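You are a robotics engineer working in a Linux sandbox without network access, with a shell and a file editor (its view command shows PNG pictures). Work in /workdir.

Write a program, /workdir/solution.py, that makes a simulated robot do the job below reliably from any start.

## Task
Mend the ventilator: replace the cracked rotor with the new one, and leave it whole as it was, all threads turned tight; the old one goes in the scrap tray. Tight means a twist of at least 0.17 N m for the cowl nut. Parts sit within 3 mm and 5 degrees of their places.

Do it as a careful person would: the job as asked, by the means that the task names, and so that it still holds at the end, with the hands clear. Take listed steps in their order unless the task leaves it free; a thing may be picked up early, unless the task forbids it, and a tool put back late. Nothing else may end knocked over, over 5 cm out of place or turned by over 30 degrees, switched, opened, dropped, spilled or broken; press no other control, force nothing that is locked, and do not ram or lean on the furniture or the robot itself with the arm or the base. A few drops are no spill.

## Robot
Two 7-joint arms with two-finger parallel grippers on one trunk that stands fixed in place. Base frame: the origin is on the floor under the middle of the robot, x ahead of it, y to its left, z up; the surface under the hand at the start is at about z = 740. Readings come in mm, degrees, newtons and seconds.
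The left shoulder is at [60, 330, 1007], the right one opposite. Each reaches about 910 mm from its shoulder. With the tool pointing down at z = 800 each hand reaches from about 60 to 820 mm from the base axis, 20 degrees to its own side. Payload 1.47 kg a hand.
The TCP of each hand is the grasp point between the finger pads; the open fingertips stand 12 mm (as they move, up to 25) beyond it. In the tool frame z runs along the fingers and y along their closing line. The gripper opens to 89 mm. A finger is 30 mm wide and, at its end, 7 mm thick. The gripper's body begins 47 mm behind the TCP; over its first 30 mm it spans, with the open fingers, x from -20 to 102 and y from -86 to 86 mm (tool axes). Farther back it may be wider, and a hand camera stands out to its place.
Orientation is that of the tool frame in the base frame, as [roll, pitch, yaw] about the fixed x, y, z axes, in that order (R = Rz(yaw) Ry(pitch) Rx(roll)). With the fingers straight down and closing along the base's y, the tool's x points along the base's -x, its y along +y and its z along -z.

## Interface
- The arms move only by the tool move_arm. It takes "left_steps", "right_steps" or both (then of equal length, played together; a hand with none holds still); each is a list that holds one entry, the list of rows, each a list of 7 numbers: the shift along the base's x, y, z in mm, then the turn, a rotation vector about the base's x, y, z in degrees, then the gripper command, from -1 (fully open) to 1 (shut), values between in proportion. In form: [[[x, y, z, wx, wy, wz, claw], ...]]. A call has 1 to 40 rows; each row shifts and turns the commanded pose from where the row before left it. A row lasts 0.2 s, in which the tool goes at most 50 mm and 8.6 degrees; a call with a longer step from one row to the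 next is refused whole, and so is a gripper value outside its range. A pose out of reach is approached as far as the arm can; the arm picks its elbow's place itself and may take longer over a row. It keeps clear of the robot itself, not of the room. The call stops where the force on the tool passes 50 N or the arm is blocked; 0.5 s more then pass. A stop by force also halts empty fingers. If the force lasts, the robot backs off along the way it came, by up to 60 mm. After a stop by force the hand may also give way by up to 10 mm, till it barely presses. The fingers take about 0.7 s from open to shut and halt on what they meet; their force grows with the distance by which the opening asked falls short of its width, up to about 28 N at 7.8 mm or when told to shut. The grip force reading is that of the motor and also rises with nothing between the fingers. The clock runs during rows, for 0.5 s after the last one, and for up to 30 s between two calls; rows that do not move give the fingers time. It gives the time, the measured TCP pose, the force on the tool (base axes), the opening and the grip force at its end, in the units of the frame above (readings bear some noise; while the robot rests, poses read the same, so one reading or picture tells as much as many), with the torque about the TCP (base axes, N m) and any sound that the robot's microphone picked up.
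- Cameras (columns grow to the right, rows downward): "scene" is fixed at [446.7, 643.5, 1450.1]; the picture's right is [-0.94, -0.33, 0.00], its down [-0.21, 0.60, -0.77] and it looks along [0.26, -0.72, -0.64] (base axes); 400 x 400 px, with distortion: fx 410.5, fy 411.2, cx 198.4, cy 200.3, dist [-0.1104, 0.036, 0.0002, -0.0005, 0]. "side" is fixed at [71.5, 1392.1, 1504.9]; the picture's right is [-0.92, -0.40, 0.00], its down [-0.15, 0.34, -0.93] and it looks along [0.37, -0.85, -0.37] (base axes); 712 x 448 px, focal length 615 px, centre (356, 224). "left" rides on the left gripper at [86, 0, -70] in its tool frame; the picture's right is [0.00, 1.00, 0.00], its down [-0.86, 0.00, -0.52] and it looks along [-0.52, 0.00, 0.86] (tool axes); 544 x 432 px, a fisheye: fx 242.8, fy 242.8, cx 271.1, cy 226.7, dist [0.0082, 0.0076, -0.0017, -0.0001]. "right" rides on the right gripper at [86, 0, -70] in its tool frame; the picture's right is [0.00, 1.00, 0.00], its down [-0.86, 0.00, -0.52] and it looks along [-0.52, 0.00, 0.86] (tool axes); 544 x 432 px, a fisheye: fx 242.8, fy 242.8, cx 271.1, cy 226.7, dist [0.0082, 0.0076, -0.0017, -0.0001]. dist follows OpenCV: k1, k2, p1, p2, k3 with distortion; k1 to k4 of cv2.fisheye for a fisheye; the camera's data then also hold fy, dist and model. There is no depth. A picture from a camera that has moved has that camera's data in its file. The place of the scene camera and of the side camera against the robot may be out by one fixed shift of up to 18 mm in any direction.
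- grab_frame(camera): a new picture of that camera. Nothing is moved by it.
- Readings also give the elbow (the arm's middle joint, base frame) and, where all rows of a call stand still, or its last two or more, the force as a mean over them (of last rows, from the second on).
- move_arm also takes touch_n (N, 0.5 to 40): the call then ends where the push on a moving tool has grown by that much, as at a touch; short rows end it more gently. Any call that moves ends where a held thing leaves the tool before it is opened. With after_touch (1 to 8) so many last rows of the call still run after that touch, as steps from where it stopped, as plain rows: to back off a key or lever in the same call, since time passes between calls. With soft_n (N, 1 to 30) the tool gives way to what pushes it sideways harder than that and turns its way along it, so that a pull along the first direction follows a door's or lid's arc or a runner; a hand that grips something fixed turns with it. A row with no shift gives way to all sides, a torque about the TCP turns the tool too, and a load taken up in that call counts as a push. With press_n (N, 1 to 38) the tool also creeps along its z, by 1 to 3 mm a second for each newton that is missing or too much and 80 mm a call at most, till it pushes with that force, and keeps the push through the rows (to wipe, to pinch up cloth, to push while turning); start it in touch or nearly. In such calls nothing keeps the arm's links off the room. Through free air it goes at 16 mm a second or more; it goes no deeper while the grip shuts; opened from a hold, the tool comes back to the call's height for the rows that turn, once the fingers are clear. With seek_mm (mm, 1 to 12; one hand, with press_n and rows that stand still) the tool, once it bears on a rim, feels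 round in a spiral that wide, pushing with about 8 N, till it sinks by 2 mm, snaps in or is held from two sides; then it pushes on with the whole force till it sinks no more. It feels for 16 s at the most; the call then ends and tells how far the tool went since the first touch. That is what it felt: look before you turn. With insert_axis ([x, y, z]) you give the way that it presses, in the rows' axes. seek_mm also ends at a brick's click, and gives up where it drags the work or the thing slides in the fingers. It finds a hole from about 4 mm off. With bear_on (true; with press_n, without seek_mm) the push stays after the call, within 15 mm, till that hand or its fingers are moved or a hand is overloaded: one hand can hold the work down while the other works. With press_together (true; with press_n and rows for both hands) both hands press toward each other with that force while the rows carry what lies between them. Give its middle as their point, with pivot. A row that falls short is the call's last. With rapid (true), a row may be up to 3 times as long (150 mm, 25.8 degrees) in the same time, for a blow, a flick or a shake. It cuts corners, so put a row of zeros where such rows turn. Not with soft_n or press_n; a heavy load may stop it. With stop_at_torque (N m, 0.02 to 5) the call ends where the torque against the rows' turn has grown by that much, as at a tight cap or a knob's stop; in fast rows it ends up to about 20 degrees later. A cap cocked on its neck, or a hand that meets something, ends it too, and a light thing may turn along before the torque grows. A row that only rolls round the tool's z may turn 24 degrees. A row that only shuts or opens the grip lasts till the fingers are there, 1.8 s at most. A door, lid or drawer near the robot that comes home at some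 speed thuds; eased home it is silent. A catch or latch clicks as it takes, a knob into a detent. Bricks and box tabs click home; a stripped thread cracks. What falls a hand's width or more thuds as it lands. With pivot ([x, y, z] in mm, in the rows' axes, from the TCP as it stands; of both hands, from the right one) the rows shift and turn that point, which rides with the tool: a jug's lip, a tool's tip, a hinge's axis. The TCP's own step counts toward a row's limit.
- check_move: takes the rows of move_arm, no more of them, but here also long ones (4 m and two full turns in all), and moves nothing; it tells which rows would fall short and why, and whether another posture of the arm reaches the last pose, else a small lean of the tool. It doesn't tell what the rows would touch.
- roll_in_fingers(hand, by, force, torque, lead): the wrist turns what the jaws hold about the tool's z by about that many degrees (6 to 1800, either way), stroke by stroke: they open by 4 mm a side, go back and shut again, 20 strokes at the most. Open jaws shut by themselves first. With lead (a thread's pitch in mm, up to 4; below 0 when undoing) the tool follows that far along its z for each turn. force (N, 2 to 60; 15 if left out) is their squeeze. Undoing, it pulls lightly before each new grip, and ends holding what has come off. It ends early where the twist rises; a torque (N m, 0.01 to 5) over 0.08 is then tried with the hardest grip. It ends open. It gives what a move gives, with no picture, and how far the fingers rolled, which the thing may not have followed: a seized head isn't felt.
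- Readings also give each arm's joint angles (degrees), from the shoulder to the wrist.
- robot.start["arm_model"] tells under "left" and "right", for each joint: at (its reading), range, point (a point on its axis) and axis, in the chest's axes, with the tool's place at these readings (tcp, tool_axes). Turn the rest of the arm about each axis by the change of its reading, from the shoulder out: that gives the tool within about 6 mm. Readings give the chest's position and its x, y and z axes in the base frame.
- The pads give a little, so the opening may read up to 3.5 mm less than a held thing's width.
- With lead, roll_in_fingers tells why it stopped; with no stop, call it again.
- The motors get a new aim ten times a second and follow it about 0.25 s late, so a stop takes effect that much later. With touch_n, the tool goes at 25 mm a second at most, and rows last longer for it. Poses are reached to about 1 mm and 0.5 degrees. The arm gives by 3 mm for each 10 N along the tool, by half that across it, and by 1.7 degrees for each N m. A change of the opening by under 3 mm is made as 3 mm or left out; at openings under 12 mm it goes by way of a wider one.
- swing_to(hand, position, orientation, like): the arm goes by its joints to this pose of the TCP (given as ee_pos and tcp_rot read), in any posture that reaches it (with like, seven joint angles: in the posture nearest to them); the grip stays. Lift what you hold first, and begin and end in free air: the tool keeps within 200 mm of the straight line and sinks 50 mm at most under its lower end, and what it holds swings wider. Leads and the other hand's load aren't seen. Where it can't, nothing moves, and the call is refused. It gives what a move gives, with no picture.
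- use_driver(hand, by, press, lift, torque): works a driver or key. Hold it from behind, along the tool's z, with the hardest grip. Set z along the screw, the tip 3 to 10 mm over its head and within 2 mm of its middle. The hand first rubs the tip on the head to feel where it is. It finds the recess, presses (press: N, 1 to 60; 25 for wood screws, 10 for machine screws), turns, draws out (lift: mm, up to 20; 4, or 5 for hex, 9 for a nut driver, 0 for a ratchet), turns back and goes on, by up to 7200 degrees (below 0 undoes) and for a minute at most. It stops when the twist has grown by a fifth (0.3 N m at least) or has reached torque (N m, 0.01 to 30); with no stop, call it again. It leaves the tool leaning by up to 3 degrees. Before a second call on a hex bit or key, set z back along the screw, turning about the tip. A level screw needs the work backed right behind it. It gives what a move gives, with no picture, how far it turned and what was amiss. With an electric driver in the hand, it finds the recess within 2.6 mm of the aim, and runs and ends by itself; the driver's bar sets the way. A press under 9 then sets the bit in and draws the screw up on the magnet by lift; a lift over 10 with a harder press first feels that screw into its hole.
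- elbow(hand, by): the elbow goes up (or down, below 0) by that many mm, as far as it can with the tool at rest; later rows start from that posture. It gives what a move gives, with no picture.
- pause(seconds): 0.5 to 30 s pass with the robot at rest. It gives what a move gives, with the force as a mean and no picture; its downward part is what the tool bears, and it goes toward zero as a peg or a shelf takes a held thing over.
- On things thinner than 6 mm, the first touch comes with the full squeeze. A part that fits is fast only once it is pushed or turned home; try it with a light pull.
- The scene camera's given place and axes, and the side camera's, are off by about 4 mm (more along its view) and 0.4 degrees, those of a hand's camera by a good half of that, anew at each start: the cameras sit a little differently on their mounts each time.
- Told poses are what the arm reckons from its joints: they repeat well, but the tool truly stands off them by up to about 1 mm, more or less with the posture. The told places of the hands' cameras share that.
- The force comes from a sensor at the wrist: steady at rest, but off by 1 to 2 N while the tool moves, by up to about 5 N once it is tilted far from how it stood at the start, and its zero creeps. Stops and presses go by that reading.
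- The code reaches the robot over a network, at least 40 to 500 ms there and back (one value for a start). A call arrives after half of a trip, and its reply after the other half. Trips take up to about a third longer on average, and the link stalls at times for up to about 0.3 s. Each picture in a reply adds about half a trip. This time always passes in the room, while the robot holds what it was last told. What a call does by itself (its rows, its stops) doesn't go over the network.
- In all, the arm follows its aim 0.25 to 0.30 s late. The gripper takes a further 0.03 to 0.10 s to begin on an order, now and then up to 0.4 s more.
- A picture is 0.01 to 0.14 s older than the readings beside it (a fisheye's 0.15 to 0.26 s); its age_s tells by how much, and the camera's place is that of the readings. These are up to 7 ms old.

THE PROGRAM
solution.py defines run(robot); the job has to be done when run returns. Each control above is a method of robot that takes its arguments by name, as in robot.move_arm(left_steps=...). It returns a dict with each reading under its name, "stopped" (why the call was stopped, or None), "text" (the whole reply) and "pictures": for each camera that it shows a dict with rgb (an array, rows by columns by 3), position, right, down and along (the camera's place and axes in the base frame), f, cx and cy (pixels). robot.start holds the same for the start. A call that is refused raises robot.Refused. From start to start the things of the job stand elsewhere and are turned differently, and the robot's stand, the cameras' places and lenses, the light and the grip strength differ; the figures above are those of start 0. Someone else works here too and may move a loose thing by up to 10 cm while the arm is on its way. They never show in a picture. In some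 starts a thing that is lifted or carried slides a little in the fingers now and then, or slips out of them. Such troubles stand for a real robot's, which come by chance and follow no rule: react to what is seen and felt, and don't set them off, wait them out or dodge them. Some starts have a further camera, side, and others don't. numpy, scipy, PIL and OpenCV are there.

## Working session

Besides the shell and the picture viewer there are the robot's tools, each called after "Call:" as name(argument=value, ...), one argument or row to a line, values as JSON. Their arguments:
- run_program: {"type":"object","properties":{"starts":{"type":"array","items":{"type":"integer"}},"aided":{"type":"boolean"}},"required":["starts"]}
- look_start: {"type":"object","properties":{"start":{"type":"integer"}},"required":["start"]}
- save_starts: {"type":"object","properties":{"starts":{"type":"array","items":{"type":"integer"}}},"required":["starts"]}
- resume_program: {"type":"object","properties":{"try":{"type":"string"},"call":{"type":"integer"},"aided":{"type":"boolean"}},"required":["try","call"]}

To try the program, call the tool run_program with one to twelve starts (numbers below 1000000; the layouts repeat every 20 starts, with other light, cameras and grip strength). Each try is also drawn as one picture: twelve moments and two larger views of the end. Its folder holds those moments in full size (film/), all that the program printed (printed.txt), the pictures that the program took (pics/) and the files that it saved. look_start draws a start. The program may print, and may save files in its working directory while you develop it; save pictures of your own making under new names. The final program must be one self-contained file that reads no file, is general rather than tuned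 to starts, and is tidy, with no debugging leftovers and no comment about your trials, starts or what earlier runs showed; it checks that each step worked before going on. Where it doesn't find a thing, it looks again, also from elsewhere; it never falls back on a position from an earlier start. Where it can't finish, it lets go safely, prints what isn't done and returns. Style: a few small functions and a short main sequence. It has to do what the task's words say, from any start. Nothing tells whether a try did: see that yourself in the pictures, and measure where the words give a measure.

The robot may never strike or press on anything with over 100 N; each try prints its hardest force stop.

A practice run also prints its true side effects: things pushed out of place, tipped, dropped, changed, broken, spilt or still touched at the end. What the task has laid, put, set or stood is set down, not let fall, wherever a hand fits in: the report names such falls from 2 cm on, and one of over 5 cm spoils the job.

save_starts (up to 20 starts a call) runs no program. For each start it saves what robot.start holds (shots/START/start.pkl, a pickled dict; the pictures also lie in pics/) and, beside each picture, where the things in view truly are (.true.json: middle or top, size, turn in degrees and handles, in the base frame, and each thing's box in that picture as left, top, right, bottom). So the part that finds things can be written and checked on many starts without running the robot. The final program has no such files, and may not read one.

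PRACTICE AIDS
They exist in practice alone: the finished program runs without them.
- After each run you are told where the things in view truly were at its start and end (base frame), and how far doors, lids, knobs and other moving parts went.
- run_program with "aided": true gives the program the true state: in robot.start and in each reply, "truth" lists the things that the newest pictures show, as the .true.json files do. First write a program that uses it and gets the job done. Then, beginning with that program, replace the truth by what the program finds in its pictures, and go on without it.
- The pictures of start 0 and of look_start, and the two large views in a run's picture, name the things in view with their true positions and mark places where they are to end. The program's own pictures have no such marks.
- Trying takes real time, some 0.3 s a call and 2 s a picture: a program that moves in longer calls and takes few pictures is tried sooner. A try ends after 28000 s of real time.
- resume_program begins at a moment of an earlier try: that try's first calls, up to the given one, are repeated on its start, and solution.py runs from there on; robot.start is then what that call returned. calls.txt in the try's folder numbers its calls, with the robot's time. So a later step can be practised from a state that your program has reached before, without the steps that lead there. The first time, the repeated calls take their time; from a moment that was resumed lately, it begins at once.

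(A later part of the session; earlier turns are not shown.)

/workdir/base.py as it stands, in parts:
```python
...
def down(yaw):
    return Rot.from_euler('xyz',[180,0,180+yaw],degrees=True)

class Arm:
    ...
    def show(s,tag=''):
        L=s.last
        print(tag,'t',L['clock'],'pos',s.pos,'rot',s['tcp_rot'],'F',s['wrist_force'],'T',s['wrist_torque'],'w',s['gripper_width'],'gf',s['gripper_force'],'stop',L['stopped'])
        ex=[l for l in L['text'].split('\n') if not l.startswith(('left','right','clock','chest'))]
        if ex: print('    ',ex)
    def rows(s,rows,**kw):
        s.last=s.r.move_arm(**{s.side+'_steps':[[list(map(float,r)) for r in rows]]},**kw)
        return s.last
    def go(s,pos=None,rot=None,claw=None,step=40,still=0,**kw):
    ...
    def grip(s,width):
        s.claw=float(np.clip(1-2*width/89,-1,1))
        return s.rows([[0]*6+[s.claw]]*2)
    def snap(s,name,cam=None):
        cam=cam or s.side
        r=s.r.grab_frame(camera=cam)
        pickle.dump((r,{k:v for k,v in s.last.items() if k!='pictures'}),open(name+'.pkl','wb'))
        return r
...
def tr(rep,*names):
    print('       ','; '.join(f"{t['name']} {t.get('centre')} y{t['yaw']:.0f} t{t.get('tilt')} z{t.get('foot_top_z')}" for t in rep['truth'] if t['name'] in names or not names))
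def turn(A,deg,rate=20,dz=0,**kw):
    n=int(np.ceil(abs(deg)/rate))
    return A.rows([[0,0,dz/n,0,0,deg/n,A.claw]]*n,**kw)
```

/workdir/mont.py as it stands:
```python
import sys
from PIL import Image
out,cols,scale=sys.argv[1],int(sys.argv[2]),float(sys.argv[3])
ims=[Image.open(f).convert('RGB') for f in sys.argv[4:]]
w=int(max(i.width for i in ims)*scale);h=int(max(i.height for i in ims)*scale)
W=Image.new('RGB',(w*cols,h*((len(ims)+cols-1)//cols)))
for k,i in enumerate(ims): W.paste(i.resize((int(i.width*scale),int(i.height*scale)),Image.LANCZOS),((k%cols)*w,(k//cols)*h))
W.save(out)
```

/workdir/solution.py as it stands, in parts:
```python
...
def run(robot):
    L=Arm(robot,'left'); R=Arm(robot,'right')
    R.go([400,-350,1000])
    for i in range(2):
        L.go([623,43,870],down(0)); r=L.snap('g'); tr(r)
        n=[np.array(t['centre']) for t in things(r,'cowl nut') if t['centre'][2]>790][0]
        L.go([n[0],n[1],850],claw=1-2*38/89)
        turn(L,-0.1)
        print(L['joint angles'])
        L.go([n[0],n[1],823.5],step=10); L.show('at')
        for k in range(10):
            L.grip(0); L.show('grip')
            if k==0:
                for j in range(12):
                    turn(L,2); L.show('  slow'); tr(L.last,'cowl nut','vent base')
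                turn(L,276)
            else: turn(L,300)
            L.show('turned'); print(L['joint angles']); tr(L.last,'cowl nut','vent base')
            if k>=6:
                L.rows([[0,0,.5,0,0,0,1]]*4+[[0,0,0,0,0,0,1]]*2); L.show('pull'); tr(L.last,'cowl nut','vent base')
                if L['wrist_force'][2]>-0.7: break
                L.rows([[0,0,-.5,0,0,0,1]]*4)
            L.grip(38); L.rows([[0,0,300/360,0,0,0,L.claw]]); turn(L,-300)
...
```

```bash
cd /workdir && grep -v "^\[{" runs/005_start0/printed.txt | sed -e 's/\.0\b//g' -e 's/ z\[[^]]*\]//g' -e 's/stop None//' -e 's/rot \[[^]]*\]//' -e 's/  */ /g' -e 's/cowl nut/n/g' -e 's/vent base/B/' | cut -c1-170 | awk 'NR<=75 || NR>125' ; python3 mont.py my/m.png 3 1 $(ls runs/005_start0/pics/*.png | tail -6)
```

```text
 B [623, 43, 771] y-109 t0; fly screen [623, 43, 768] y-109 t0; vent cowl [623, 43, 795] y-109 t0; rotor [576, -215, 751] y24 t0; n [644, 104, 803] y-109 t0; n [602, -18,
[ 30.9 37.3 -12.9 85. 9.1 58.6 -164.4]
at t 8 pos [643.9 104.1 823.2] F [0. 0. 0.1] T [-0.01 -0.01 -0.01] w 37.5 gf 0 
grip t 9.6 pos [644.4 103.2 823.2] F [0.1 0.7 1.4] T [-0.08 0.01 0.09] w 23.7 gf 27.2 
 slow t 10.6 pos [644. 103. 823.2] F [0. 0.7 0. ] T [-0.24 0.06 -0.1 ] w 23.7 gf 27.9 
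 B [623, 43, 771] y-109 t0; n [643, 103, 803] y-107 t0; n [603, -18, 803] y-109 t0
 slow t 11.6 pos [644.1 102.9 823.2] F [0.1 0.6 0. ] T [-0.18 0.06 -0.02] w 23.7 gf 27.5 
 B [623, 42, 772] y-108 t0; n [643, 103, 803] y-105 t0; n [603, -18, 803] y-108 t0
 slow t 12.6 pos [643.6 103.6 823.1] F [-0.1 -0.8 0. ] T [ 0.09 -0.01 0.02] w 23.7 gf 27.7 
 B [623, 43, 771] y-108 t0; n [643, 104, 803] y-103 t0; n [603, -18, 803] y-108 t0
 slow t 13.6 pos [643.6 104. 823.1] F [-0.2 -0.4 0.2] T [-0.13 0.05 -0.07] w 23.7 gf 27.5 
 B [623, 43, 771] y-108 t0; n [643, 104, 803] y-101 t0; n [604, -18, 803] y-108 t0
 slow t 14.6 pos [643.9 103.7 823.1] F [-0.2 -0.3 -0.3] T [ 0.11 -0.05 -0.06] w 23.7 gf 27.7 
 B [624, 43, 771] y-108 t0; n [643, 104, 803] y-99 t0; n [604, -18, 803] y-108 t0
 slow t 15.7 pos [643.9 103.7 823.2] F [-0.3 0.3 0. ] T [-0.04 0.01 0.04] w 23.7 gf 28.7 
 B [624, 43, 771] y-108 t0; n [643, 104, 803] y-97 t0; n [604, -18, 803] y-108 t0
 slow t 16.6 pos [643.9 103.7 823.2] F [0. 0.3 0.1] T [-0.13 0.07 -0.01] w 23.7 gf 27.6 
 B [624, 43, 771] y-108 t0; n [643, 104, 803] y-95 t0; n [604, -18, 803] y-108 t0
 slow t 17.6 pos [643.9 103.7 823.2] F [0. 0.1 0. ] T [-0.02 0.01 0. ] w 23.7 gf 27.8 
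 B [624, 43, 771] y-108 t0; n [643, 104, 803] y-93 t0; n [604, -18, 803] y-108 t0
 slow t 18.6 pos [643.9 103.7 823.2] F [0. 0. 0.] T [ 0.05 0. -0.02] w 23.7 gf 27.7 
 B [624, 43, 771] y-108 t0; n [643, 104, 804] y-91 t0; n [604, -18, 803] y-108 t0
 slow t 19.6 pos [643.8 103.8 823.2] F [0.1 0. 0.1] T [ 0.02 0.03 -0.03] w 23.7 gf 27.9 
 B [624, 43, 771] y-108 t0; n [643, 104, 804] y-89 t0; n [604, -18, 803] y-108 t0
 slow t 20.6 pos [643.8 103.8 823.2] F [ 0.1 -0.1 0.1] T [ 0.02 0.03 -0.03] w 23.7 gf 27.9 
 B [624, 43, 771] y-108 t0; n [643, 104, 804] y-87 t0; n [604, -18, 803] y-108 t0
 slow t 21.6 pos [643.8 103.8 823.2] F [ 0.2 -0.1 0.1] T [ 0.02 0.04 -0.01] w 23.7 gf 27.6 
 B [624, 43, 771] y-108 t0; n [643, 104, 804] y-85 t0; n [604, -18, 803] y-108 t0
turned t 25.2 pos [644.3 103.1 824.2] F [-0.3 -0.2 1.8] T [0.03 0.04 0.01] w 23.7 gf 27.9 
[ 61.9 58.5 -62.1 82.6 53. 70.7 113.9]
 B [625, 43, 771] y-107 t0; n [644, 104, 804] y-168 t0; n [606, -18, 803] y-107 t0
grip t 33 pos [643.4 103.3 824. ] F [ 0.4 -1.2 -0.1] T [ 0.11 0.04 -0.01] w 23.2 gf 28.3 
turned t 36.8 pos [644.2 103.3 824.7] F [-1.7 0.8 2.4] T [ 0.06 -0.19 0.02] w 23.2 gf 27.8 
[ 61.8 58. -61.6 82.8 52.4 70.2 113.7]
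 B [626, 42, 772] y-107 t0; n [644, 103, 805] y132 t0; n [608, -19, 803] y-107 t0
grip t 44.5 pos [644.1 103.7 825.4] F [0.3 0.6 0. ] T [-0.03 0.01 0. ] w 23.2 gf 28.4 
turned t 48.3 pos [643.8 103.7 825.9] F [-0.8 0.2 2.1] T [ 0.02 0.03 -0.03] w 23.2 gf 28.1 
[ 62. 58.2 -62.1 82.8 52.8 70.7 113.9]
 B [626, 42, 771] y-106 t0; n [644, 104, 806] y72 t0; n [608, -19, 803] y-106 t0
grip t 56.3 pos [643.9 103.5 825.5] F [ 0. 0. -0.1] T [ 0.03 0. -0.01] w 23.2 gf 27.7 
turned t 60.1 pos [644.2 103.8 826.4] F [-0.7 0.6 1.4] T [ 0. 0.05 -0.02] w 23.2 gf 28.1 
[ 62.1 58.5 -62.6 82.7 53.2 71. 113.6]
 B [626, 43, 771] y-106 t0; n [644, 104, 807] y12 t0; n [609, -19, 803] y-106 t0
grip t 68.3 pos [644.2 103.2 826.1] F [0.4 0.4 0. ] T [ 0.01 0.04 -0.01] w 23.2 gf 27.9 
turned t 72.1 pos [643.8 103.8 826.8] F [ 0. 0.4 -0.1] T [ 0. 0.03 -0.02] w 23.2 gf 27.5 
[ 62.3 58.6 -62.9 82.8 53.5 71.1 113.6]
 B [627, 42, 771] y-105 t0; n [644, 104, 808] y-48 t0; n [610, -19, 803] y-105 t0
grip t 80.1 pos [644.3 103.4 827.1] F [0.7 0.2 0.6] T [ 0.01 0.04 -0.02] w 23.2 gf 27.6 
turned t 83.8 pos [644.4 103.5 827.9] F [0. 0.3 2.1] T [ 0.02 0.06 -0.01] w 23.2 gf 28.3 
[ 61.8 57.9 -61.9 82.6 52.4 70.7 114. ]
 B [628, 42, 771] y-105 t0; n [644, 104, 808] y-107 t0; n [611, -19, 803] y-105 t0
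grip t 91.5 pos [643.7 103.6 828.2] F [0. 0.7 0. ] T [-0.03 -0.01 0. ] w 23.2 gf 27.7 
turned t 95.3 pos [643.5 103.8 829. ] F [-1. 0.2 2.3] T [ 0.03 0.05 -0.03] w 23.2 gf 28.3 
[ 62.6 58.8 -63.6 82.7 53.9 71.7 113.1]
 B [628, 42, 771] y-105 t0; n [644, 104, 809] y-167 t0; n [612, -20, 803] y-105 t0
pull t 97.3 pos [643.4 103.8 829. ] F [ 0.3 0. -2.4] T [0.02 0.02 0.02] w 23.2 gf 28.3 
 B [628, 42, 771] y-104 t0; n [644, 104, 809] y-168 t0; n [612, -20, 803] y-104 t0
grip t 106.5 pos [643.9 103.6 828.7] F [0.2 0.2 0. ] T [-0.03 0.03 0. ] w 23.2 gf 27.5 
turned t 110.2 pos [643.9 103.9 829. ] F [-0.3 0.7 -0.1] T [-0.04 0.07 0. ] w 23.2 gf 27.6 
[ 62.5 58.8 -63.4 82.5 53.5 71.7 113.4]
 B [628, 42, 771] y-104 t0; n [644, 104, 810] y132 t0; n [612, -20, 803] y-104 t0
pull t 112.2 pos [644.2 103.5 830.7] F [ 0.1 0.1 -0.2] T [-0.02 0.02 0. ] w 23.2 gf 27.9 
 B [628, 41, 771] y-105 t0; n [645, 103, 811] y132 t0; n [612, -21, 803] y-105 t0
lift t 114.6 pos [644.3 103.8 846. ] F [ 0.2 0.2 -0.2] T [-0.02 0.04 -0.01] w 23.2 gf 27.9 
 B [628, 41, 771] y-105 t0; n [644, 104, 826] y132 t0; n [612, -21, 803] y-105 t0
down t 125.8 pos [481.3 200.8 767. ] F [0.2 0.1 0.3] T [ 0. 0.04 -0.01] w 23.2 gf 27.4 stop stopped in row 16 (left hand): the force on the tool changed by as much as was
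 ["stopped in row 16 (left hand): the force on the tool changed by as much as was asked; the commanded pose now lies on the row's line, as far along as the tool got"]
 B [628, 41, 771] y-105 t0; fly screen [628, 42, 768] y-105 t0; vent cowl [628, 41, 795] y-105 t0; rotor [576, -215, 751] y24 t0; n [481, 201, 747] y-167 t0; n [612, -21,
[ 40.7 43.5 -12.1 74.3 9.2 63. -152.3]
at t 135.2 pos [612.5 -21.4 823.5] F [0.4 0. 0. ] T [-0.01 0.06 -0.01] w 37.3 gf 0.1 
grip t 136.8 pos [612.4 -21.3 823.4] F [ 0.3 -0.1 0.1] T [-0.15 0.08 0. ] w 23.2 gf 27.5 
 slow t 137.8 pos [612.6 -21.2 823.4] F [ 0.4 -0.3 0.3] T [-0.06 0.08 -0.1 ] w 23.2 gf 27.6 
 B [628, 41, 771] y-104 t0; n [481, 201, 747] y-167 t0; n [612, -21, 803] y-103 t0
 slow t 138.8 pos [612.7 -21.1 823.4] F [ 0.2 -0.1 0.2] T [ 0.16 -0.01 -0.06] w 23.2 gf 27.7 
 B [628, 41, 771] y-104 t0; n [481, 201, 747] y-167 t0; n [612, -21, 803] y-101 t0
turned t 237.2 pos [612.2 -21.2 829.8] F [ 0.1 -0.4 0.4] T [ 0. -0.01 -0.01] w 23.2 gf 27.8 
[ 68. 62.3 -61.7 72.5 53.9 74.7 127.3]
 B [624, 42, 771] y-101 t0; n [481, 201, 747] y-167 t0; n [612, -21, 810] y135 t0
pull t 239.2 pos [612.6 -21.2 831.4] F [ 0.1 -0.1 -0.2] T [ 0.01 0.04 -0.01] w 23.2 gf 27.5 
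 B [624, 42, 771] y-101 t0; n [481, 201, 747] y-167 t0; n [612, -21, 812] y135 t0
lift t 241.6 pos [612.2 -20.7 846.6] F [ 0.2 0.2 -0.3] T [-0.03 0.04 -0.01] w 23.2 gf 28.1 
 B [624, 42, 771] y-101 t0; n [481, 201, 747] y-167 t0; n [612, -20, 827] y135 t0
down t 252.9 pos [540.6 200.5 767.4] F [ 0.1 -0.3 0.3] T [0.06 0.05 0. ] w 23.2 gf 28 stop stopped in row 16 (left hand): the force on the tool changed by as much as was 
 ["stopped in row 16 (left hand): the force on the tool changed by as much as was asked; the commanded pose now lies on the row's line, as far along as the tool got"]
 B [624, 42, 771] y-101 t0; fly screen [624, 43, 768] y-100 t0; vent cowl [624, 42, 795] y-101 t0; rotor [576, -215, 751] y24 t0; n [481, 201, 747] y-167 t0; n [540, 201,
cowl t 261.4 pos [624.1 42.8 823.6] F [0.1 0.1 0.3] T [-0.08 0.05 -0.01] w 41.2 gf 27.5 
lift t 264.3 pos [623.8 42. 838.7] F [ 0.3 -0.2 -1.3] T [ 0.04 0.06 -0.01] w 41.2 gf 27.5 
lift t 266.9 pos [624. 41.9 868.8] F [ 0.3 -0.1 -1.3] T [0.01 0.05 0. ] w 41.2 gf 27.6 
down t 276.8 pos [620.8 329.4 787.5] F [-0.1 0. 0.2] T [0.15 0.04 0.02] w 41.2 gf 27.2 stop stopped in row 16 (left hand): the force on the tool changed by as much as was
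 ["stopped in row 16 (left hand): the force on the tool changed by as much as was asked; the commanded pose now lies on the row's line, as far along as the tool got"]
 B [624, 42, 771] y-101 t0; fly screen [624, 43, 768] y-100 t0; vent cowl [621, 329, 759] y-101 t0; rotor [576, -215, 751] y24 t0; n [481, 201, 747] y-167 t0; n [540, 201
 B [624, 42, 771] y-101 t0; fly screen [624, 43, 768] y-100 t0; vent cowl [621, 329, 759] y-101 t0; rotor [576, -215, 751] y24 t0; n [481, 201, 747] y-167 t0; n [540, 201
```

View /workdir/my/m.png

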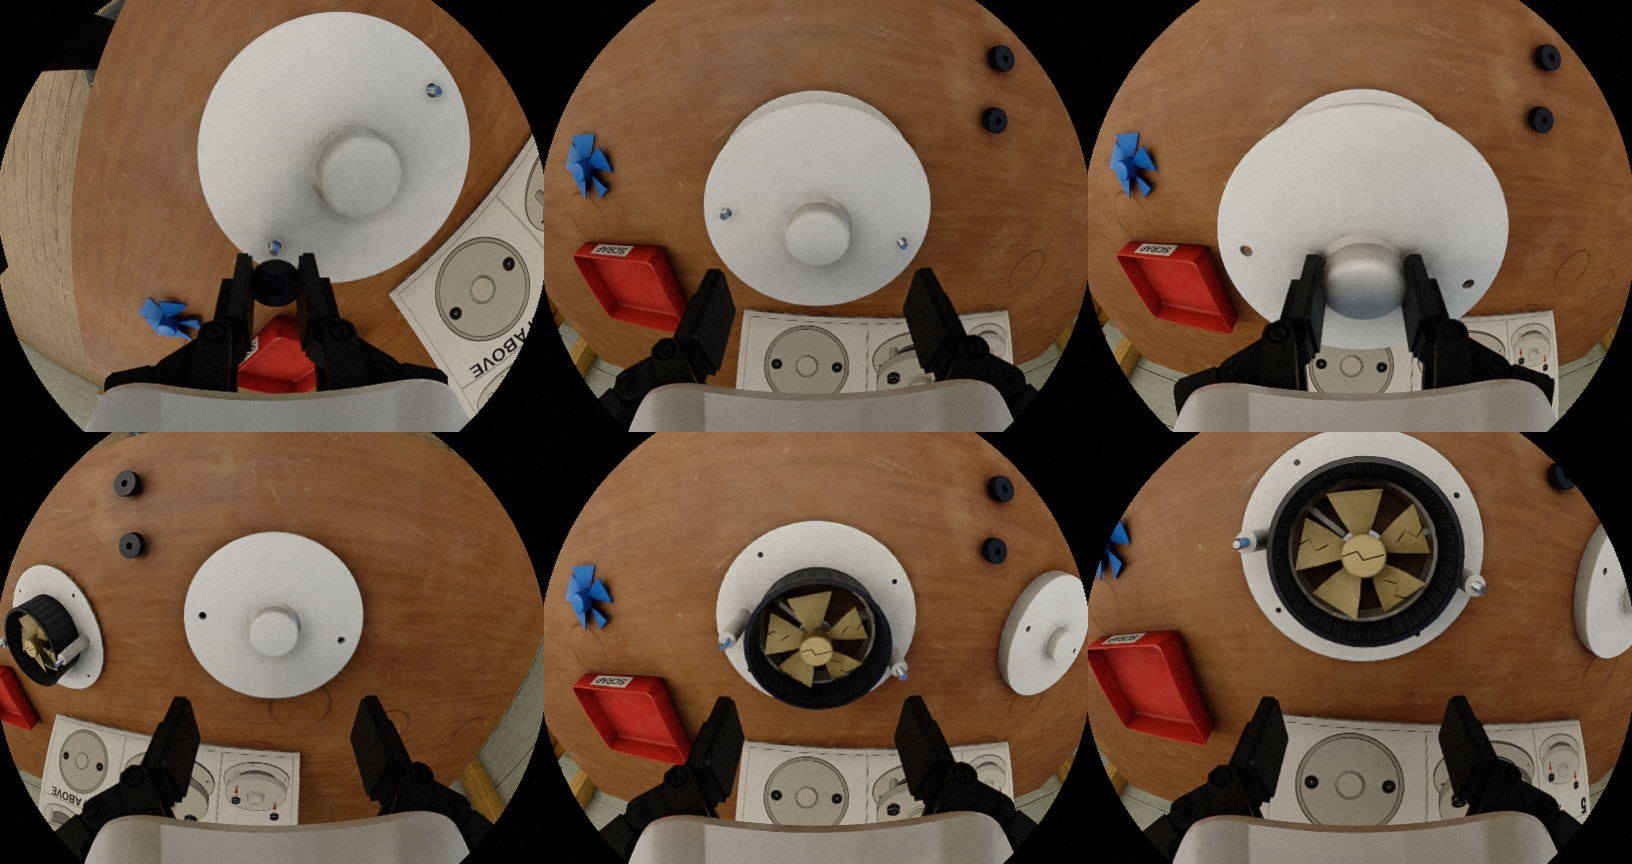

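```bash
cd /workdir && tail -3 runs/005_start0/calls.txt
python3 - <<'EOF'
import re
s=open('/workdir/base.py').read()
s=s.replace("""'gf',s['gripper_force'],'stop',L['stopped'])""","""'gf',s['gripper_force'],(L['stopped'] or '')[:90])""")
s=s.replace("('left','right','clock','chest')","('left','right','clock','chest','stopped in row')")
open('/workdir/base.py','w').write(s)
EOF
cat base.py > solution.py; cat >> solution.py <<'EOF'
def run(robot):
    L=Arm(robot,'left'); R=Arm(robot,'right')
    c=[624,42.5]
    L.go([c[0],c[1],830],down(0),claw=1-2*36/89); L.snap('a')
    L.go([c[0],c[1],790],step=1,touch_n=2); L.show('touch'); L.snap('b')
    L.go(L.pos+[0,0,2]); L.grip(0); L.show('grip'); 
    for k in range(10):
        L.rows([[0,0,.5,0,0,0,1]]*4+[[0,0,0,0,0,0,1]]*2); L.show('pull'); tr(L.last,'cracked rotor','vent base')
    L.go(L.pos+[0,0,20]); L.snap('c'); 
    L.go([500,-80,845]); L.go([500,-80,790]); L.go([500,-80,760],step=1,touch_n=2); L.show('down'); L.grip(40); L.go(L.pos+[0,0,80],claw=-1)
    L.go([c[0],c[1],850]); tr(L.snap('d'))
    L.go([c[0]+86,c[1],830]); tr(L.snap('e'))
    L.go([c[0]+40,c[1],825]); tr(L.snap('f'))
EOF
```

```text
146 283.7 s grab_frame
147 285.1 s move_arm
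148 285.3 s grab_frame
```

Call:
resume_program(
  try="005_start0",
  call=147,
  aided=true,
)

```text
start 0: the program ran to its end; ended at 334 s after 29 calls; force stops 0; side effects: none; picture: runs/006_start0/film.png
truly, at the start (base frame, mm): vent base middle [623.0, 43.0, 771.0], turned -109.0 degrees; fly screen middle [623.0, 43.0, 768.0], turned -109.0 degrees; vent cowl middle [623.0, 43.0, 795.0], turned -109.0 degrees; rotor middle [576.0, -215.0, 751.0], turned 24.0 degrees; cowl nut middle [644.0, 104.0, 803.0], turned -109.0 degrees; cowl nut middle [602.0, -18.0, 803.0], turned -109.0 degrees; scrap top [745.0, -210.0, 744.0], turned -90.0 degrees; scrap tray middle [745.0, -210.0, 757.0], turned -90.0 degrees; vent leaflet middle [894.0, 150.0, 873.0], turned -96.0 degrees
truly, at the end (base frame, mm): vent base middle [503.0, -82.0, 771.0], turned -101.0 degrees; fly screen middle [502.0, -80.0, 768.0], turned -100.0 degrees; vent cowl middle [621.0, 329.0, 759.0], turned -101.0 degrees; rotor middle [576.0, -215.0, 751.0], turned 24.0 degrees; cowl nut middle [481.0, 201.0, 747.0], turned -167.0 degrees; cowl nut middle [540.0, 201.0, 747.0], turned -164.0 degrees; cracked rotor middle [503.0, -81.0, 777.0], turned -101.0 degrees; scrap top [745.0, -210.0, 744.0], turned -90.0 degrees; vent leaflet middle [894.0, 150.0, 873.0], turned -96.0 degrees; scrap tray middle [745.0, -210.0, 757.0], turned -90.0 degrees
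8] F [ 0.2  0.  -3.2] T [ 0.01  0.05 -0.01] w 23.2 gf 27.9 
        vent base [625.0, 44.0, 786.0] y-101 t0 z[754.0, 817.0]; cracked rotor [625.0, 46.0, 791.0] y-101 t0 z[780.0, 803.0]
pull t 316.6 pos [623.9  44.3 819.5] rot [180.    0.1 179.8] F [ 0.1  0.1 -3.2] T [-0.01  0.04 -0.01] w 23.2 gf 27.8 
        vent base [625.0, 45.0, 788.0] y-101 t0 z[756.0, 819.0]; cracked rotor [625.0, 46.0, 793.0] y-101 t0 z[782.0, 805.0]
pull t 318.6 pos [623.9  44.6 821.7] rot [180.    0.1 179.8] F [ 0.2  0.  -3.3] T [ 0.    0.05 -0.02] w 23.2 gf 27.9 
        vent base [625.0, 45.0, 790.0] y-101 t0 z[758.0, 821.0]; cracked rotor [625.0, 46.0, 795.0] y-101 t0 z[784.0, 807.0]
down t 324.6 pos [502.  -82.2 802.5] rot [-179.8    0.7  179.9] F [ 0.1 -0.3 -2.5] T [ 0.03  0.04 -0.01] w 23.7 gf 28.0 stopped in row 3 (left hand): the force on the tool changed by as much as was asked; the c
        vent base [503.0, -82.0, 771.0] y-101 t0 z[740.0, 803.0]; fly screen [502.0, -80.0, 768.0] y-100 t0 z[746.0, 791.0]; vent cowl [621.0, 329.0, 759.0] y-101 t0 z[740.0, 778.0]; rotor [576.0, -215.0, 751.0] y24 t0 z[740.0, 763.0]; cowl nut [481.0, 201.0, 747.0] y-167 t0 z[740.0, 755.0]; cowl nut [540.0, 201.0, 747.0] y-164 t0 z[740.0, 755.0]; cracked rotor [503.0, -81.0, 777.0] y-101 t0 z[765.0, 788.0]; scrap None y-90 tNone zNone; vent leaflet [894.0, 150.0, 873.0] y-96 t0 z[740.0, 1005.0]; scrap tray [745.0, -210.0, 757.0] y-90 t0 z[740.0, 775.0]
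        vent base [503.0, -82.0, 771.0] y-101 t0 z[740.0, 803.0]; fly screen [502.0, -80.0, 768.0] y-100 t0 z[746.0, 791.0]; vent cowl [621.0, 329.0, 759.0] y-101 t0 z[740.0, 778.0]; rotor [576.0, -215.0, 751.0] y24 t0 z[740.0, 763.0]; cowl nut [481.0, 201.0, 747.0] y-167 t0 z[740.0, 755.0]; cowl nut [540.0, 201.0, 747.0] y-164 t0 z[740.0, 755.0]; scrap None y-90 tNone zNone; vent leaflet [894.0, 150.0, 873.0] y-96 t0 z[740.0, 1005.0]; scrap tray [745.0, -210.0, 757.0] y-90 t0 z[740.0, 775.0]
        vent base [503.0, -82.0, 771.0] y-101 t0 z[740.0, 803.0]; fly screen [502.0, -80.0, 768.0] y-100 t0 z[746.0, 791.0]; vent cowl [621.0, 329.0, 759.0] y-101 t0 z[740.0, 778.0]; rotor [576.0, -215.0, 751.0] y24 t0 z[740.0, 763.0]; cowl nut [481.0, 201.0, 747.0] y-167 t0 z[740.0, 755.0]; cowl nut [540.0, 201.0, 747.0] y-164 t0 z[740.0, 755.0]; cracked rotor [503.0, -81.0, 777.0] y-101 t0 z[765.0, 788.0]; scrap None y-90 tNone zNone; vent leaflet [894.0, 150.0, 873.0] y-96 t0 z[740.0, 1005.0]; scrap tray [745.0, -210.0, 757.0] y-90 t0 z[740.0, 775.0]
```

```bash
cd /workdir && cat > pp.sh <<'EOF'
#!/bin/bash
grep -v "^\[{" $1/printed.txt | sed -e 's/\.0\b//g' -e 's/ z\[[^]]*\]//g' -e 's/stop None//' -e 's/rot \[[^]]*\]//' -e 's/  */ /g' -e 's/cowl nut/n/g' -e 's/vent base/B/' | cut -c1-${2:-170}
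EOF
chmod +x pp.sh; ./pp.sh runs/006_start0; python3 mont.py my/m.png 3 1 $(ls runs/006_start0/pics/*.png | tail -6)
```

```text
touch t 294.7 pos [624. 43.6 801.3] F [-0.1 0. 0.5] T [ 0.02 0.03 -0.01] w 35.6 gf 0.1 stopped in row 32 (left hand): the force on the tool changed by as much as was aske
grip t 298.5 pos [623.4 44.5 803.3] F [ 0. -0.8 0. ] T [-0.04 0.02 -0.02] w 23.2 gf 28.4 
pull t 300.5 pos [624.3 44.2 803.9] F [ 0.1 0.1 -3. ] T [-0.02 0.03 -0.02] w 23.2 gf 27.8 
 B [625, 44, 772] y-101 t0; cracked rotor [625, 46, 778] y-101 t0
pull t 302.5 pos [623.9 44.5 805.8] F [-0.1 -0.1 -3.1] T [ 0.01 0.01 -0.01] w 23.2 gf 27.9 
 B [625, 45, 774] y-101 t0; cracked rotor [625, 46, 780] y-101 t0
pull t 304.5 pos [624. 44.6 807.5] F [ 0. 0. -3.1] T [ 0.01 0.02 -0.02] w 23.2 gf 27.6 
 B [625, 45, 776] y-101 t0; cracked rotor [625, 46, 781] y-101 t0
pull t 306.5 pos [623.9 44.7 809.8] F [ 0.2 0. -3.2] T [ 0.01 0.04 -0.01] w 23.2 gf 27.7 
 B [625, 45, 778] y-101 t0; cracked rotor [625, 46, 783] y-101 t0
pull t 308.5 pos [623.8 44.7 811.5] F [ 0.2 0.1 -3.3] T [-0.02 0.05 -0.02] w 23.2 gf 27.7 
 B [625, 45, 780] y-101 t0; cracked rotor [625, 46, 785] y-101 t0
pull t 310.6 pos [623.9 44.7 813.4] F [ 0.1 0. -3.2] T [ 0. 0.04 -0.01] w 23.2 gf 28.1 
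 B [625, 45, 782] y-101 t0; cracked rotor [625, 46, 787] y-101 t0
pull t 312.5 pos [624.3 44.1 815.6] F [ 0.1 0.1 -3.1] T [ 0. 0.04 -0.02] w 23.2 gf 27.8 
 B [625, 44, 784] y-101 t0; cracked rotor [625, 45, 789] y-101 t0
pull t 314.6 pos [624.2 44.2 817.4] F [ 0.2 0. -3.2] T [ 0.01 0.05 -0.01] w 23.2 gf 27.9 
 B [625, 44, 786] y-101 t0; cracked rotor [625, 46, 791] y-101 t0
pull t 316.6 pos [623.9 44.3 819.5] F [ 0.1 0.1 -3.2] T [-0.01 0.04 -0.01] w 23.2 gf 27.8 
 B [625, 45, 788] y-101 t0; cracked rotor [625, 46, 793] y-101 t0
pull t 318.6 pos [623.9 44.6 821.7] F [ 0.2 0. -3.3] T [ 0. 0.05 -0.02] w 23.2 gf 27.9 
 B [625, 45, 790] y-101 t0; cracked rotor [625, 46, 795] y-101 t0
down t 324.6 pos [502. -82.2 802.5] F [ 0.1 -0.3 -2.5] T [ 0.03 0.04 -0.01] w 23.7 gf 28 stopped in row 3 (left hand): the force on the tool changed by as much as was ask
 B [503, -82, 771] y-101 t0; fly screen [502, -80, 768] y-100 t0; vent cowl [621, 329, 759] y-101 t0; rotor [576, -215, 751] y24 t0; n [481, 201, 747] y-167 t0; n [540, 2
 B [503, -82, 771] y-101 t0; fly screen [502, -80, 768] y-100 t0; vent cowl [621, 329, 759] y-101 t0; rotor [576, -215, 751] y24 t0; n [481, 201, 747] y-167 t0; n [540, 2
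 B [503, -82, 771] y-101 t0; fly screen [502, -80, 768] y-100 t0; vent cowl [621, 329, 759] y-101 t0; rotor [576, -215, 751] y24 t0; n [481, 201, 747] y-167 t0; n [540, 2
```

View /workdir/my/m.png

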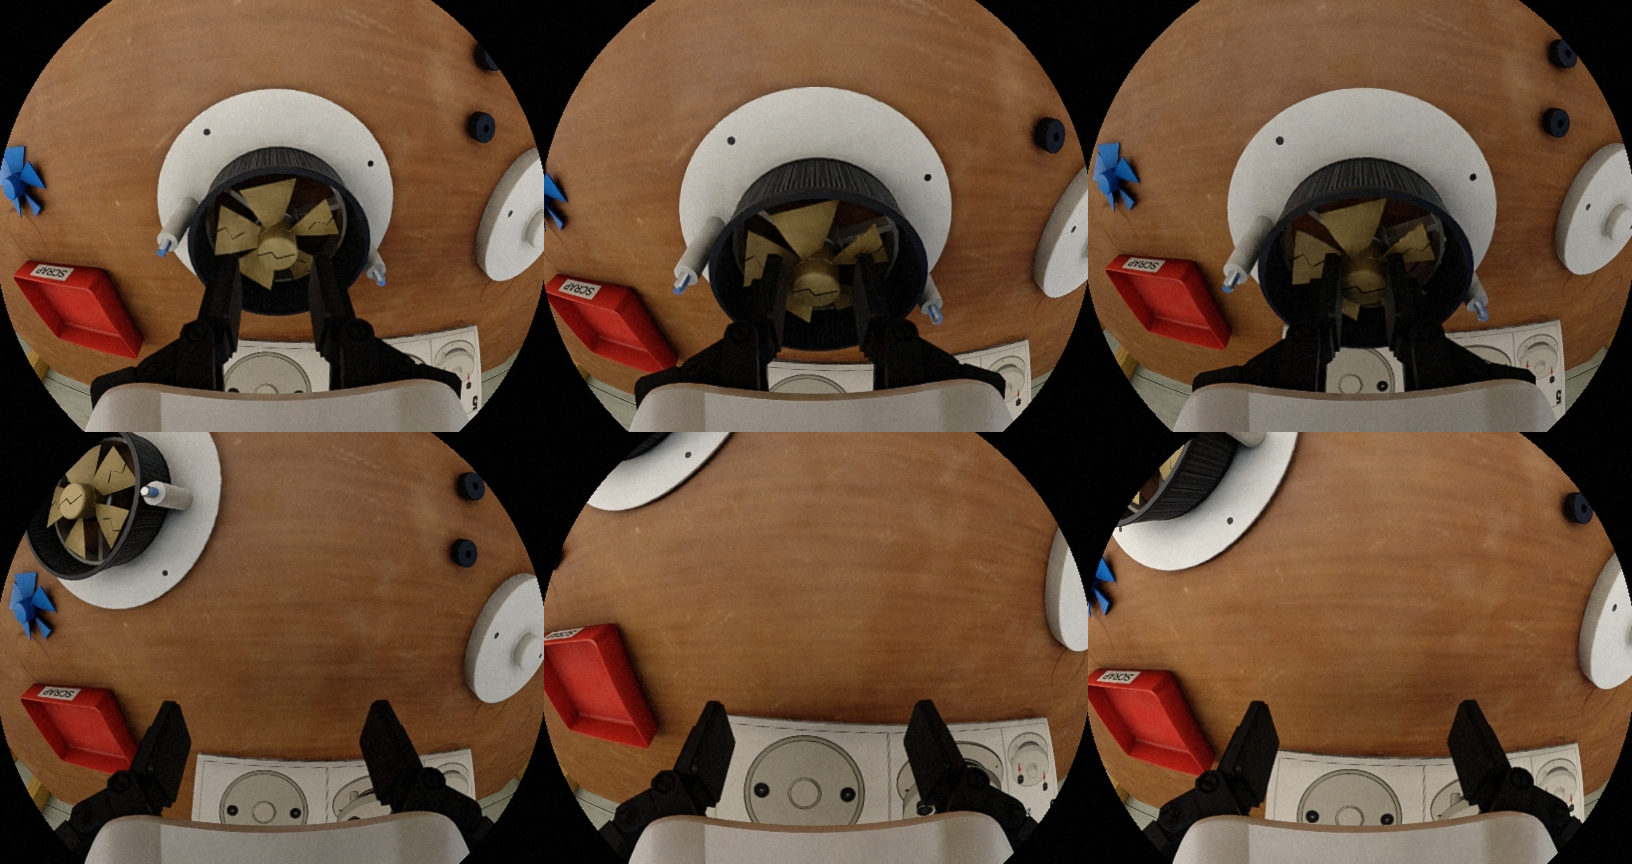

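```bash
cd /workdir && sed -n 145,156p runs/006_start0/calls.txt
cat >> base.py <<'EOF'
def lean(head,tilt,roll):
    """tool pointing along heading, tilt below horizontal, roll 0 = camera below"""
    return Rot.from_euler('z',head,degrees=True)*Rot.from_euler('y',-(90-tilt),degrees=True)*down(roll)
EOF
cat base.py > solution.py; cat >> solution.py <<'EOF'
def run(robot):
    L=Arm(robot,'left'); R=Arm(robot,'right')
    c=np.array([624,43.,791])
    head=np.degrees(np.arctan2(c[1]+330,c[0]-60)); u=np.array([np.cos(np.radians(head)),np.sin(np.radians(head)),0])
    L.go([c[0],c[1],850],down(0),claw=1-2*30/89)
    first=True
    yaw=0
    for ly in (head+90,head+135,head+180):
      L.go([c[0],c[1],850]); turn(L,ly-yaw); yaw=ly; L.go([c[0],c[1],804],step=10); L.show('L')
      for tilt,roll,claw in ((30,180,-1),(35,0,-1),(45,0,-1),(30,90,1),(45,90,1),(30,-90,1),(45,-90,1),(45,0,1),(55,0,1)):
        rot=lean(head,tilt,roll)
        p=c-u*150+[0,0,19]
        w=(rot*R.rot.inv()).as_rotvec(degrees=True)
        r1=down(head+roll); 
        rows=[[*(p+[0,0,100]-R.pos),0,0,head+(roll if roll<=0 else roll-360),claw],[0,0,-100,*(rot*r1.inv()).as_rotvec(degrees=True),claw]]+[[*(u*5),0,0,0,claw]]*30
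        r=robot.check_move(right_steps=[[list(map(float,q)) for q in rows]])
        print(round(ly-head),tilt,roll,claw,r['text'][:(900 if first else 260)].replace('\n',' | '), list(r.keys()) if first else ''); first=False
EOF
```

```text
145 283.4 s move_arm
146 283.7 s grab_frame
147 285.1 s move_arm
148 287.1 s move_arm
149 287.3 s grab_frame
150 294.7 s move_arm
151 294.9 s grab_frame
152 296.9 s move_arm
153 298.5 s move_arm
154 300.5 s move_arm
155 302.5 s move_arm
156 304.5 s move_arm
```

Call:
resume_program(
  try="005_start0",
  call=147,
)

```text
start 0: the program ran to its end; ended at 308 s after 37 calls; force stops 0; side effects: none; picture: runs/007_start0/film.png
truly, at the start (base frame, mm): vent base middle [623.0, 43.0, 771.0], turned -109.0 degrees; fly screen middle [623.0, 43.0, 768.0], turned -109.0 degrees; vent cowl middle [623.0, 43.0, 795.0], turned -109.0 degrees; rotor middle [576.0, -215.0, 751.0], turned 24.0 degrees; cowl nut middle [644.0, 104.0, 803.0], turned -109.0 degrees; cowl nut middle [602.0, -18.0, 803.0], turned -109.0 degrees; scrap top [745.0, -210.0, 744.0], turned -90.0 degrees; scrap tray middle [745.0, -210.0, 757.0], turned -90.0 degrees; vent leaflet middle [894.0, 150.0, 873.0], turned -96.0 degrees
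truly, at the end (base frame, mm): vent base middle [624.0, 42.0, 771.0], turned -101.0 degrees; fly screen middle [624.0, 43.0, 768.0], turned -100.0 degrees; vent cowl middle [621.0, 329.0, 759.0], turned -101.0 degrees; rotor middle [576.0, -215.0, 751.0], turned 24.0 degrees; cowl nut middle [481.0, 201.0, 747.0], turned -167.0 degrees; cowl nut middle [540.0, 201.0, 747.0], turned -164.0 degrees; cracked rotor middle [624.0, 43.0, 777.0], turned -101.0 degrees; scrap top [745.0, -210.0, 744.0], turned -90.0 degrees; vent leaflet middle [894.0, 150.0, 873.0], turned -96.0 degrees; scrap tray middle [745.0, -210.0, 757.0], turned -90.0 degrees
L t 292.1 pos [624.1  43.  803.6] rot [-180.     0.1  -56.5] F [-0.1  0.   0.1] T [ 0.    0.   -0.01] w 29.7 gf 0.1 
90 30 180 -1 right hand would fall short: row 1 (row 1: the arm would meet the other arm; short by 20.0 mm and 9.0 degrees; another posture of the arm reaches the last pose) ['stopped', 'text', 'right hand would fall short', 'pictures']
90 35 0 -1 every row is in reach 
90 45 0 -1 every row is in reach 
90 30 90 1 every row is in reach 
90 45 90 1 every row is in reach 
90 30 -90 1 every row is in reach 
90 45 -90 1 every row is in reach 
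90 45 0 1 every row is in reach 
90 55 0 1 every row is in reach 
L t 298.9 pos [623.9  42.7 803.8] rot [179.9   0.1 -11.7] F [ 0.1 -0.3  0. ] T [0.03 0.02 0.  ] w 29.7 gf 0.0 
135 30 180 -1 right hand would fall short: row 1, 2 (row 1: the arm would meet the other arm; short by 23.0 mm and 10.0 degrees; another posture of the arm reaches the last pose) 
135 35 0 -1 every row is in reach 
135 45 0 -1 every row is in reach 
135 30 90 1 every row is in reach 
135 45 90 1 every row is in reach 
135 30 -90 1 every row is in reach 
135 45 -90 1 every row is in reach 
135 45 0 1 every row is in reach 
135 55 0 1 every row is in reach 
L t 305.7 pos [624.1  42.7 804.8] rot [179.9   0.2  33.4] F [ 0.2 -0.1  0.2] T [0.01 0.05 0.  ] w 29.7 gf 0.0 
180 30 180 -1 right hand would fall short: row 1, 2 (row 1: the arm would meet the other arm; short by 25.0 mm and 11.0 degrees; another posture of the arm reaches the last pose) 
180 35 0 -1 every row is in reach 
180 45 0 -1 every row is in reach 
180 30 90 1 every row is in reach 
180 45 90 1 every row is in reach 
180 30 -90 1 every row is in reach 
180 45 -90 1 every row is in reach 
180 45 0 1 every row is in reach 
180 55 0 1 every row is in reach
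```

```bash
cd /workdir && ./pp.sh runs/007_start0 1000
```

```text
L t 292.1 pos [624.1 43. 803.6] F [-0.1 0. 0.1] T [ 0. 0. -0.01] w 29.7 gf 0.1 
90 30 180 -1 right hand would fall short: row 1 (row 1: the arm would meet the other arm; short by 20 mm and 9 degrees; another posture of the arm reaches the last pose) ['stopped', 'text', 'right hand would fall short', 'pictures']
90 35 0 -1 every row is in reach 
90 45 0 -1 every row is in reach 
90 30 90 1 every row is in reach 
90 45 90 1 every row is in reach 
90 30 -90 1 every row is in reach 
90 45 -90 1 every row is in reach 
90 45 0 1 every row is in reach 
90 55 0 1 every row is in reach 
L t 298.9 pos [623.9 42.7 803.8] F [ 0.1 -0.3 0. ] T [0.03 0.02 0. ] w 29.7 gf 0 
135 30 180 -1 right hand would fall short: row 1, 2 (row 1: the arm would meet the other arm; short by 23 mm and 10 degrees; another posture of the arm reaches the last pose) 
135 35 0 -1 every row is in reach 
135 45 0 -1 every row is in reach 
135 30 90 1 every row is in reach 
135 45 90 1 every row is in reach 
135 30 -90 1 every row is in reach 
135 45 -90 1 every row is in reach 
135 45 0 1 every row is in reach 
135 55 0 1 every row is in reach 
L t 305.7 pos [624.1 42.7 804.8] F [ 0.2 -0.1 0.2] T [0.01 0.05 0. ] w 29.7 gf 0 
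180 30 180 -1 right hand would fall short: row 1, 2 (row 1: the arm would meet the other arm; short by 25 mm and 11 degrees; another posture of the arm reaches the last pose) 
180 35 0 -1 every row is in reach 
180 45 0 -1 every row is in reach 
180 30 90 1 every row is in reach 
180 45 90 1 every row is in reach 
180 30 -90 1 every row is in reach 
180 45 -90 1 every row is in reach 
180 45 0 1 every row is in reach 
180 55 0 1 every row is in reach 
```

```bash
cd /workdir && cat > geo.py <<'EOF'
import numpy as np, cv2, pickle
np.set_printoptions(suppress=True,precision=2,linewidth=200)
def project(p,X):
    X=np.asarray(X,float); R=np.array([p['right'],p['down'],p['along']],float)
    c=(X-np.array(p['position']))@R.T
    x,y,z=c[...,0],c[...,1],c[...,2]
    d=p.get('dist')
    if p.get('model')=='fisheye':
        r=np.hypot(x,y); th=np.arctan2(r,z); t2=th*th
        s=th*(1+t2*(d[0]+t2*(d[1]+t2*(d[2]+t2*d[3]))))/np.maximum(r,1e-9)
        a,b=x*s,y*s
    else:
        a,b=x/z,y/z
        if d is not None:
            r2=a*a+b*b; k=1+r2*(d[0]+r2*(d[1]+r2*d[4]))
            a,b=a*k+2*d[2]*a*b+d[3]*(r2+2*a*a),b*k+d[2]*(r2+2*b*b)+2*d[3]*a*b
    return np.stack([p['f']*a+p['cx'],p.get('fy',p['f'])*b+p['cy']],-1)
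def rect(p,o,ex,ey,nx,ny):
    i,j=np.meshgrid(np.arange(nx),np.arange(ny))
    uv=project(p,np.array(o)+i[...,None]*np.array(ex)+j[...,None]*np.array(ey)).astype(np.float32)
    return cv2.remap(p['rgb'],uv[...,0],uv[...,1],cv2.INTER_CUBIC)
EOF
cat base.py > solution.py; cat >> solution.py <<'EOF'
def run(robot):
    L=Arm(robot,'left')
    cam=robot.start['pictures']['side']; print(cam['position'],cam['along'])
    a=np.array(cam['along']); p=np.array(cam['position'])+a*560; head=np.degrees(np.arctan2(a[1],a[0]))
    el=np.degrees(np.arcsin(-a[2]))
    T=Rot.from_rotvec(np.array(cam['right'])*-el,degrees=True)
    p=p+T.apply([0,0,-110]); p[2]=max(p[2],860); print(p,head,el)
    L.go(p,T*down(head-90),claw=1-2*24/89); L.show(); L.snap('a','side')
    L.go(p,T*down(head)); L.show(); L.snap('b','side')
    L.grip(89); L.snap('c','side')
EOF
```

```text
(no output)
```

Call:
run_program(
  starts=[7],
)

```text
start 7: the program ran to its end; ended at 9 s after 6 calls; force stops 0; side effects: none; picture: runs/008_start7/film.png
truly, at the start (base frame, mm): vent base middle [523.0, 172.0, 771.0], turned -89.0 degrees; fly screen middle [523.0, 172.0, 768.0], turned -89.0 degrees; vent cowl middle [523.0, 172.0, 795.0], turned -89.0 degrees; rotor middle [315.0, -182.0, 751.0], turned 148.0 degrees; cowl nut middle [522.0, 236.0, 803.0], turned -89.0 degrees; cowl nut middle [524.0, 108.0, 803.0], turned -89.0 degrees; scrap top [493.0, -87.0, 744.0], turned 118.0 degrees; scrap tray middle [493.0, -87.0, 757.0], turned 118.0 degrees; vent leaflet middle [779.0, 231.0, 873.0], turned -105.0 degrees
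truly, at the end (base frame, mm): vent base middle [523.0, 172.0, 771.0], turned -89.0 degrees; fly screen middle [523.0, 172.0, 768.0], turned -89.0 degrees; vent cowl middle [523.0, 172.0, 795.0], turned -89.0 degrees; rotor middle [315.0, -182.0, 751.0], turned 148.0 degrees; cowl nut middle [522.0, 236.0, 803.0], turned -89.0 degrees; cowl nut middle [524.0, 108.0, 803.0], turned -89.0 degrees; scrap top [493.0, -87.0, 744.0], turned 118.0 degrees; scrap tray middle [493.0, -87.0, 757.0], turned 118.0 degrees; vent leaflet middle [779.0, 231.0, 873.0], turned -105.0 degrees
[  81.4  803.  1134. ] [ 0.54 -0.8  -0.26]
[367.63 379.64 879.9 ] -55.937566227350906 15.325362841715329
 t 4.5 pos [367.9 379.9 879.1] rot [-164.5   -0.2   34. ] F [ 0.4 -0.5 -0.6] T [0.1  0.08 0.  ] w 23.8 gf 0.0 
 t 7.7 pos [367.6 380.  880.4] rot [179.8 -15.  124. ] F [ 0.5 -0.5 -0.7] T [0.09 0.08 0.  ] w 23.8 gf 0.1
```

```bash
cd /workdir && python3 - <<'EOF'
from geo import *
from scipy.spatial.transform import Rotation as Rot
out=[]
for n,ax in (('a',0),('b',1),('c',1)):
    r,s=pickle.load(open(f'runs/008_start7/{n}.pkl','rb')); p=r['pictures']['side']
    M=Rot.from_euler('xyz',s['left_tcp_rot'],degrees=True).as_matrix(); o=np.array(s['left_ee_pos'])
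    im=rect(p,o-M[:,ax]*130-M[:,2]*260,M[:,ax]/2,M[:,2]/2,520,600).copy()
    for k in range(-120,130,20):
        x=(k+130)*2; cv2.line(im,(x,0),(x,599),(255,255,0) if k==0 else (0,255,0),1); cv2.putText(im,str(k),(x-12,595),0,.35,(255,255,255))
    for k in range(-260,40,20):
        y=(k+260)*2; cv2.line(im,(0,y),(519,y),(255,255,0) if k==0 else (0,255,0),1); cv2.putText(im,str(k),(0,y-2),0,.35,(255,255,255))
    out.append(im)
cv2.imwrite('my/m.png',np.hstack(out)[...,::-1])
EOF
```

```text
(no output)
```

View /workdir/my/m.png

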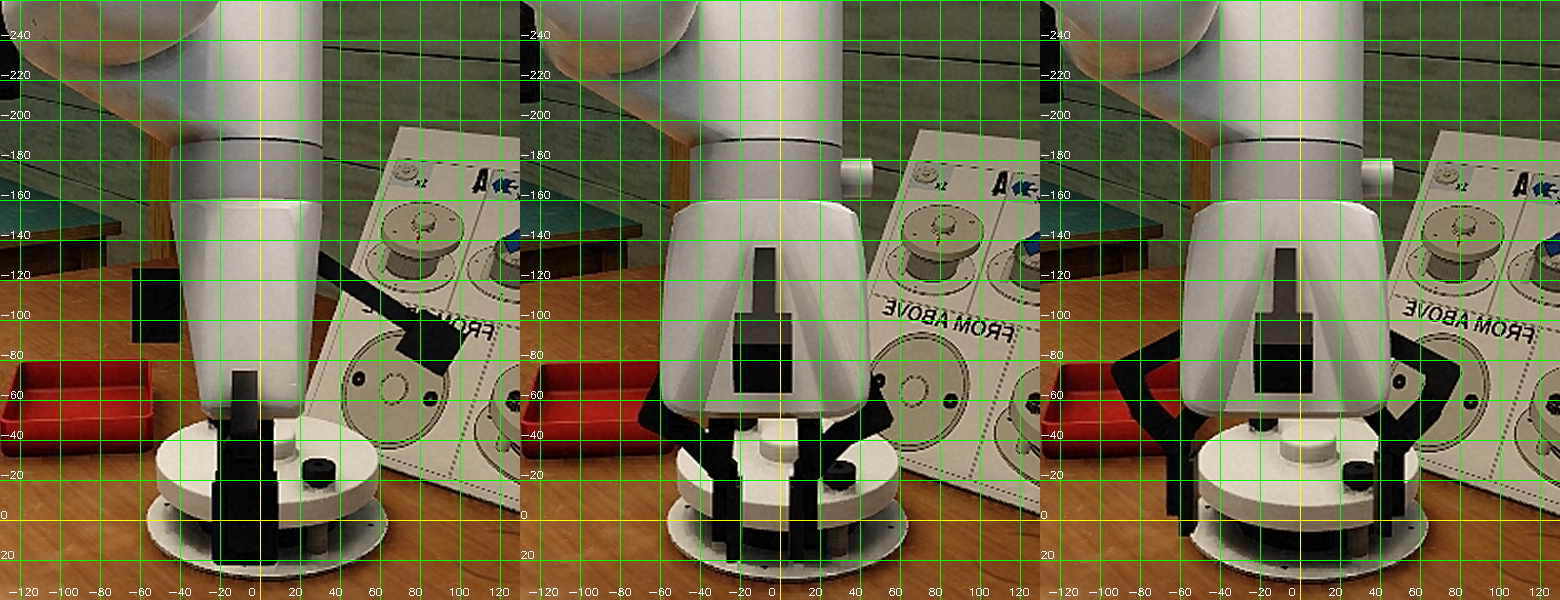

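```bash
cd /workdir && cat base.py > solution.py; cat >> solution.py <<'EOF'
def run(robot):
    L=Arm(robot,'left'); R=Arm(robot,'right')
    c=np.array([624,43.,791])
    head=np.degrees(np.arctan2(c[1]+330,c[0]-60))+20; u=np.array([np.cos(np.radians(head)),np.sin(np.radians(head)),0])
    L.go([c[0]+60*u[0],c[1]+60*u[1],850],down(0),claw=1-2*32/89); turn(L,head+180)
    rot=lean(head,28,0)
    p=c-u*17-rot.apply([15,0,12])
    R.go(p-u*60+[0,0,100],rot); R.show('pre'); R.go(p+[0,0,20],step=10); R.show('pre'); R.snap('a'); 
    R.go(p-[0,0,5],step=1,touch_n=2); R.show('touch'); print(p)
    for k in range(3):
        R.rows([[0,0,-1,0,0,0,-1]]+[[0,0,0,0,0,0,-1]]*2); R.show('press'); tr(R.last,'cracked rotor','vent base','fly screen')
    L.go([c[0]+60*u[0],c[1]+60*u[1],832]); L.go([c[0],c[1],832],step=5,touch_n=3); L.show('over'); L.snap('b','scene'); L.snap('c','side')
    L.go([c[0],c[1],803],step=2,touch_n=3); L.show('in'); L.grip(0); L.show('grip'); R.snap('d');L.snap('b','scene')
    for k in range(16):
        R.last=L.rows([[0,0,.5,0,0,0,1]]+[[0,0,0,0,0,0,1]]*2); L.show('pull'); print('      R',R.pos,R['wrist_force']); tr(L.last,'cracked rotor','vent base')
    R.snap('e')
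EOF
```

```text
(no output)
```

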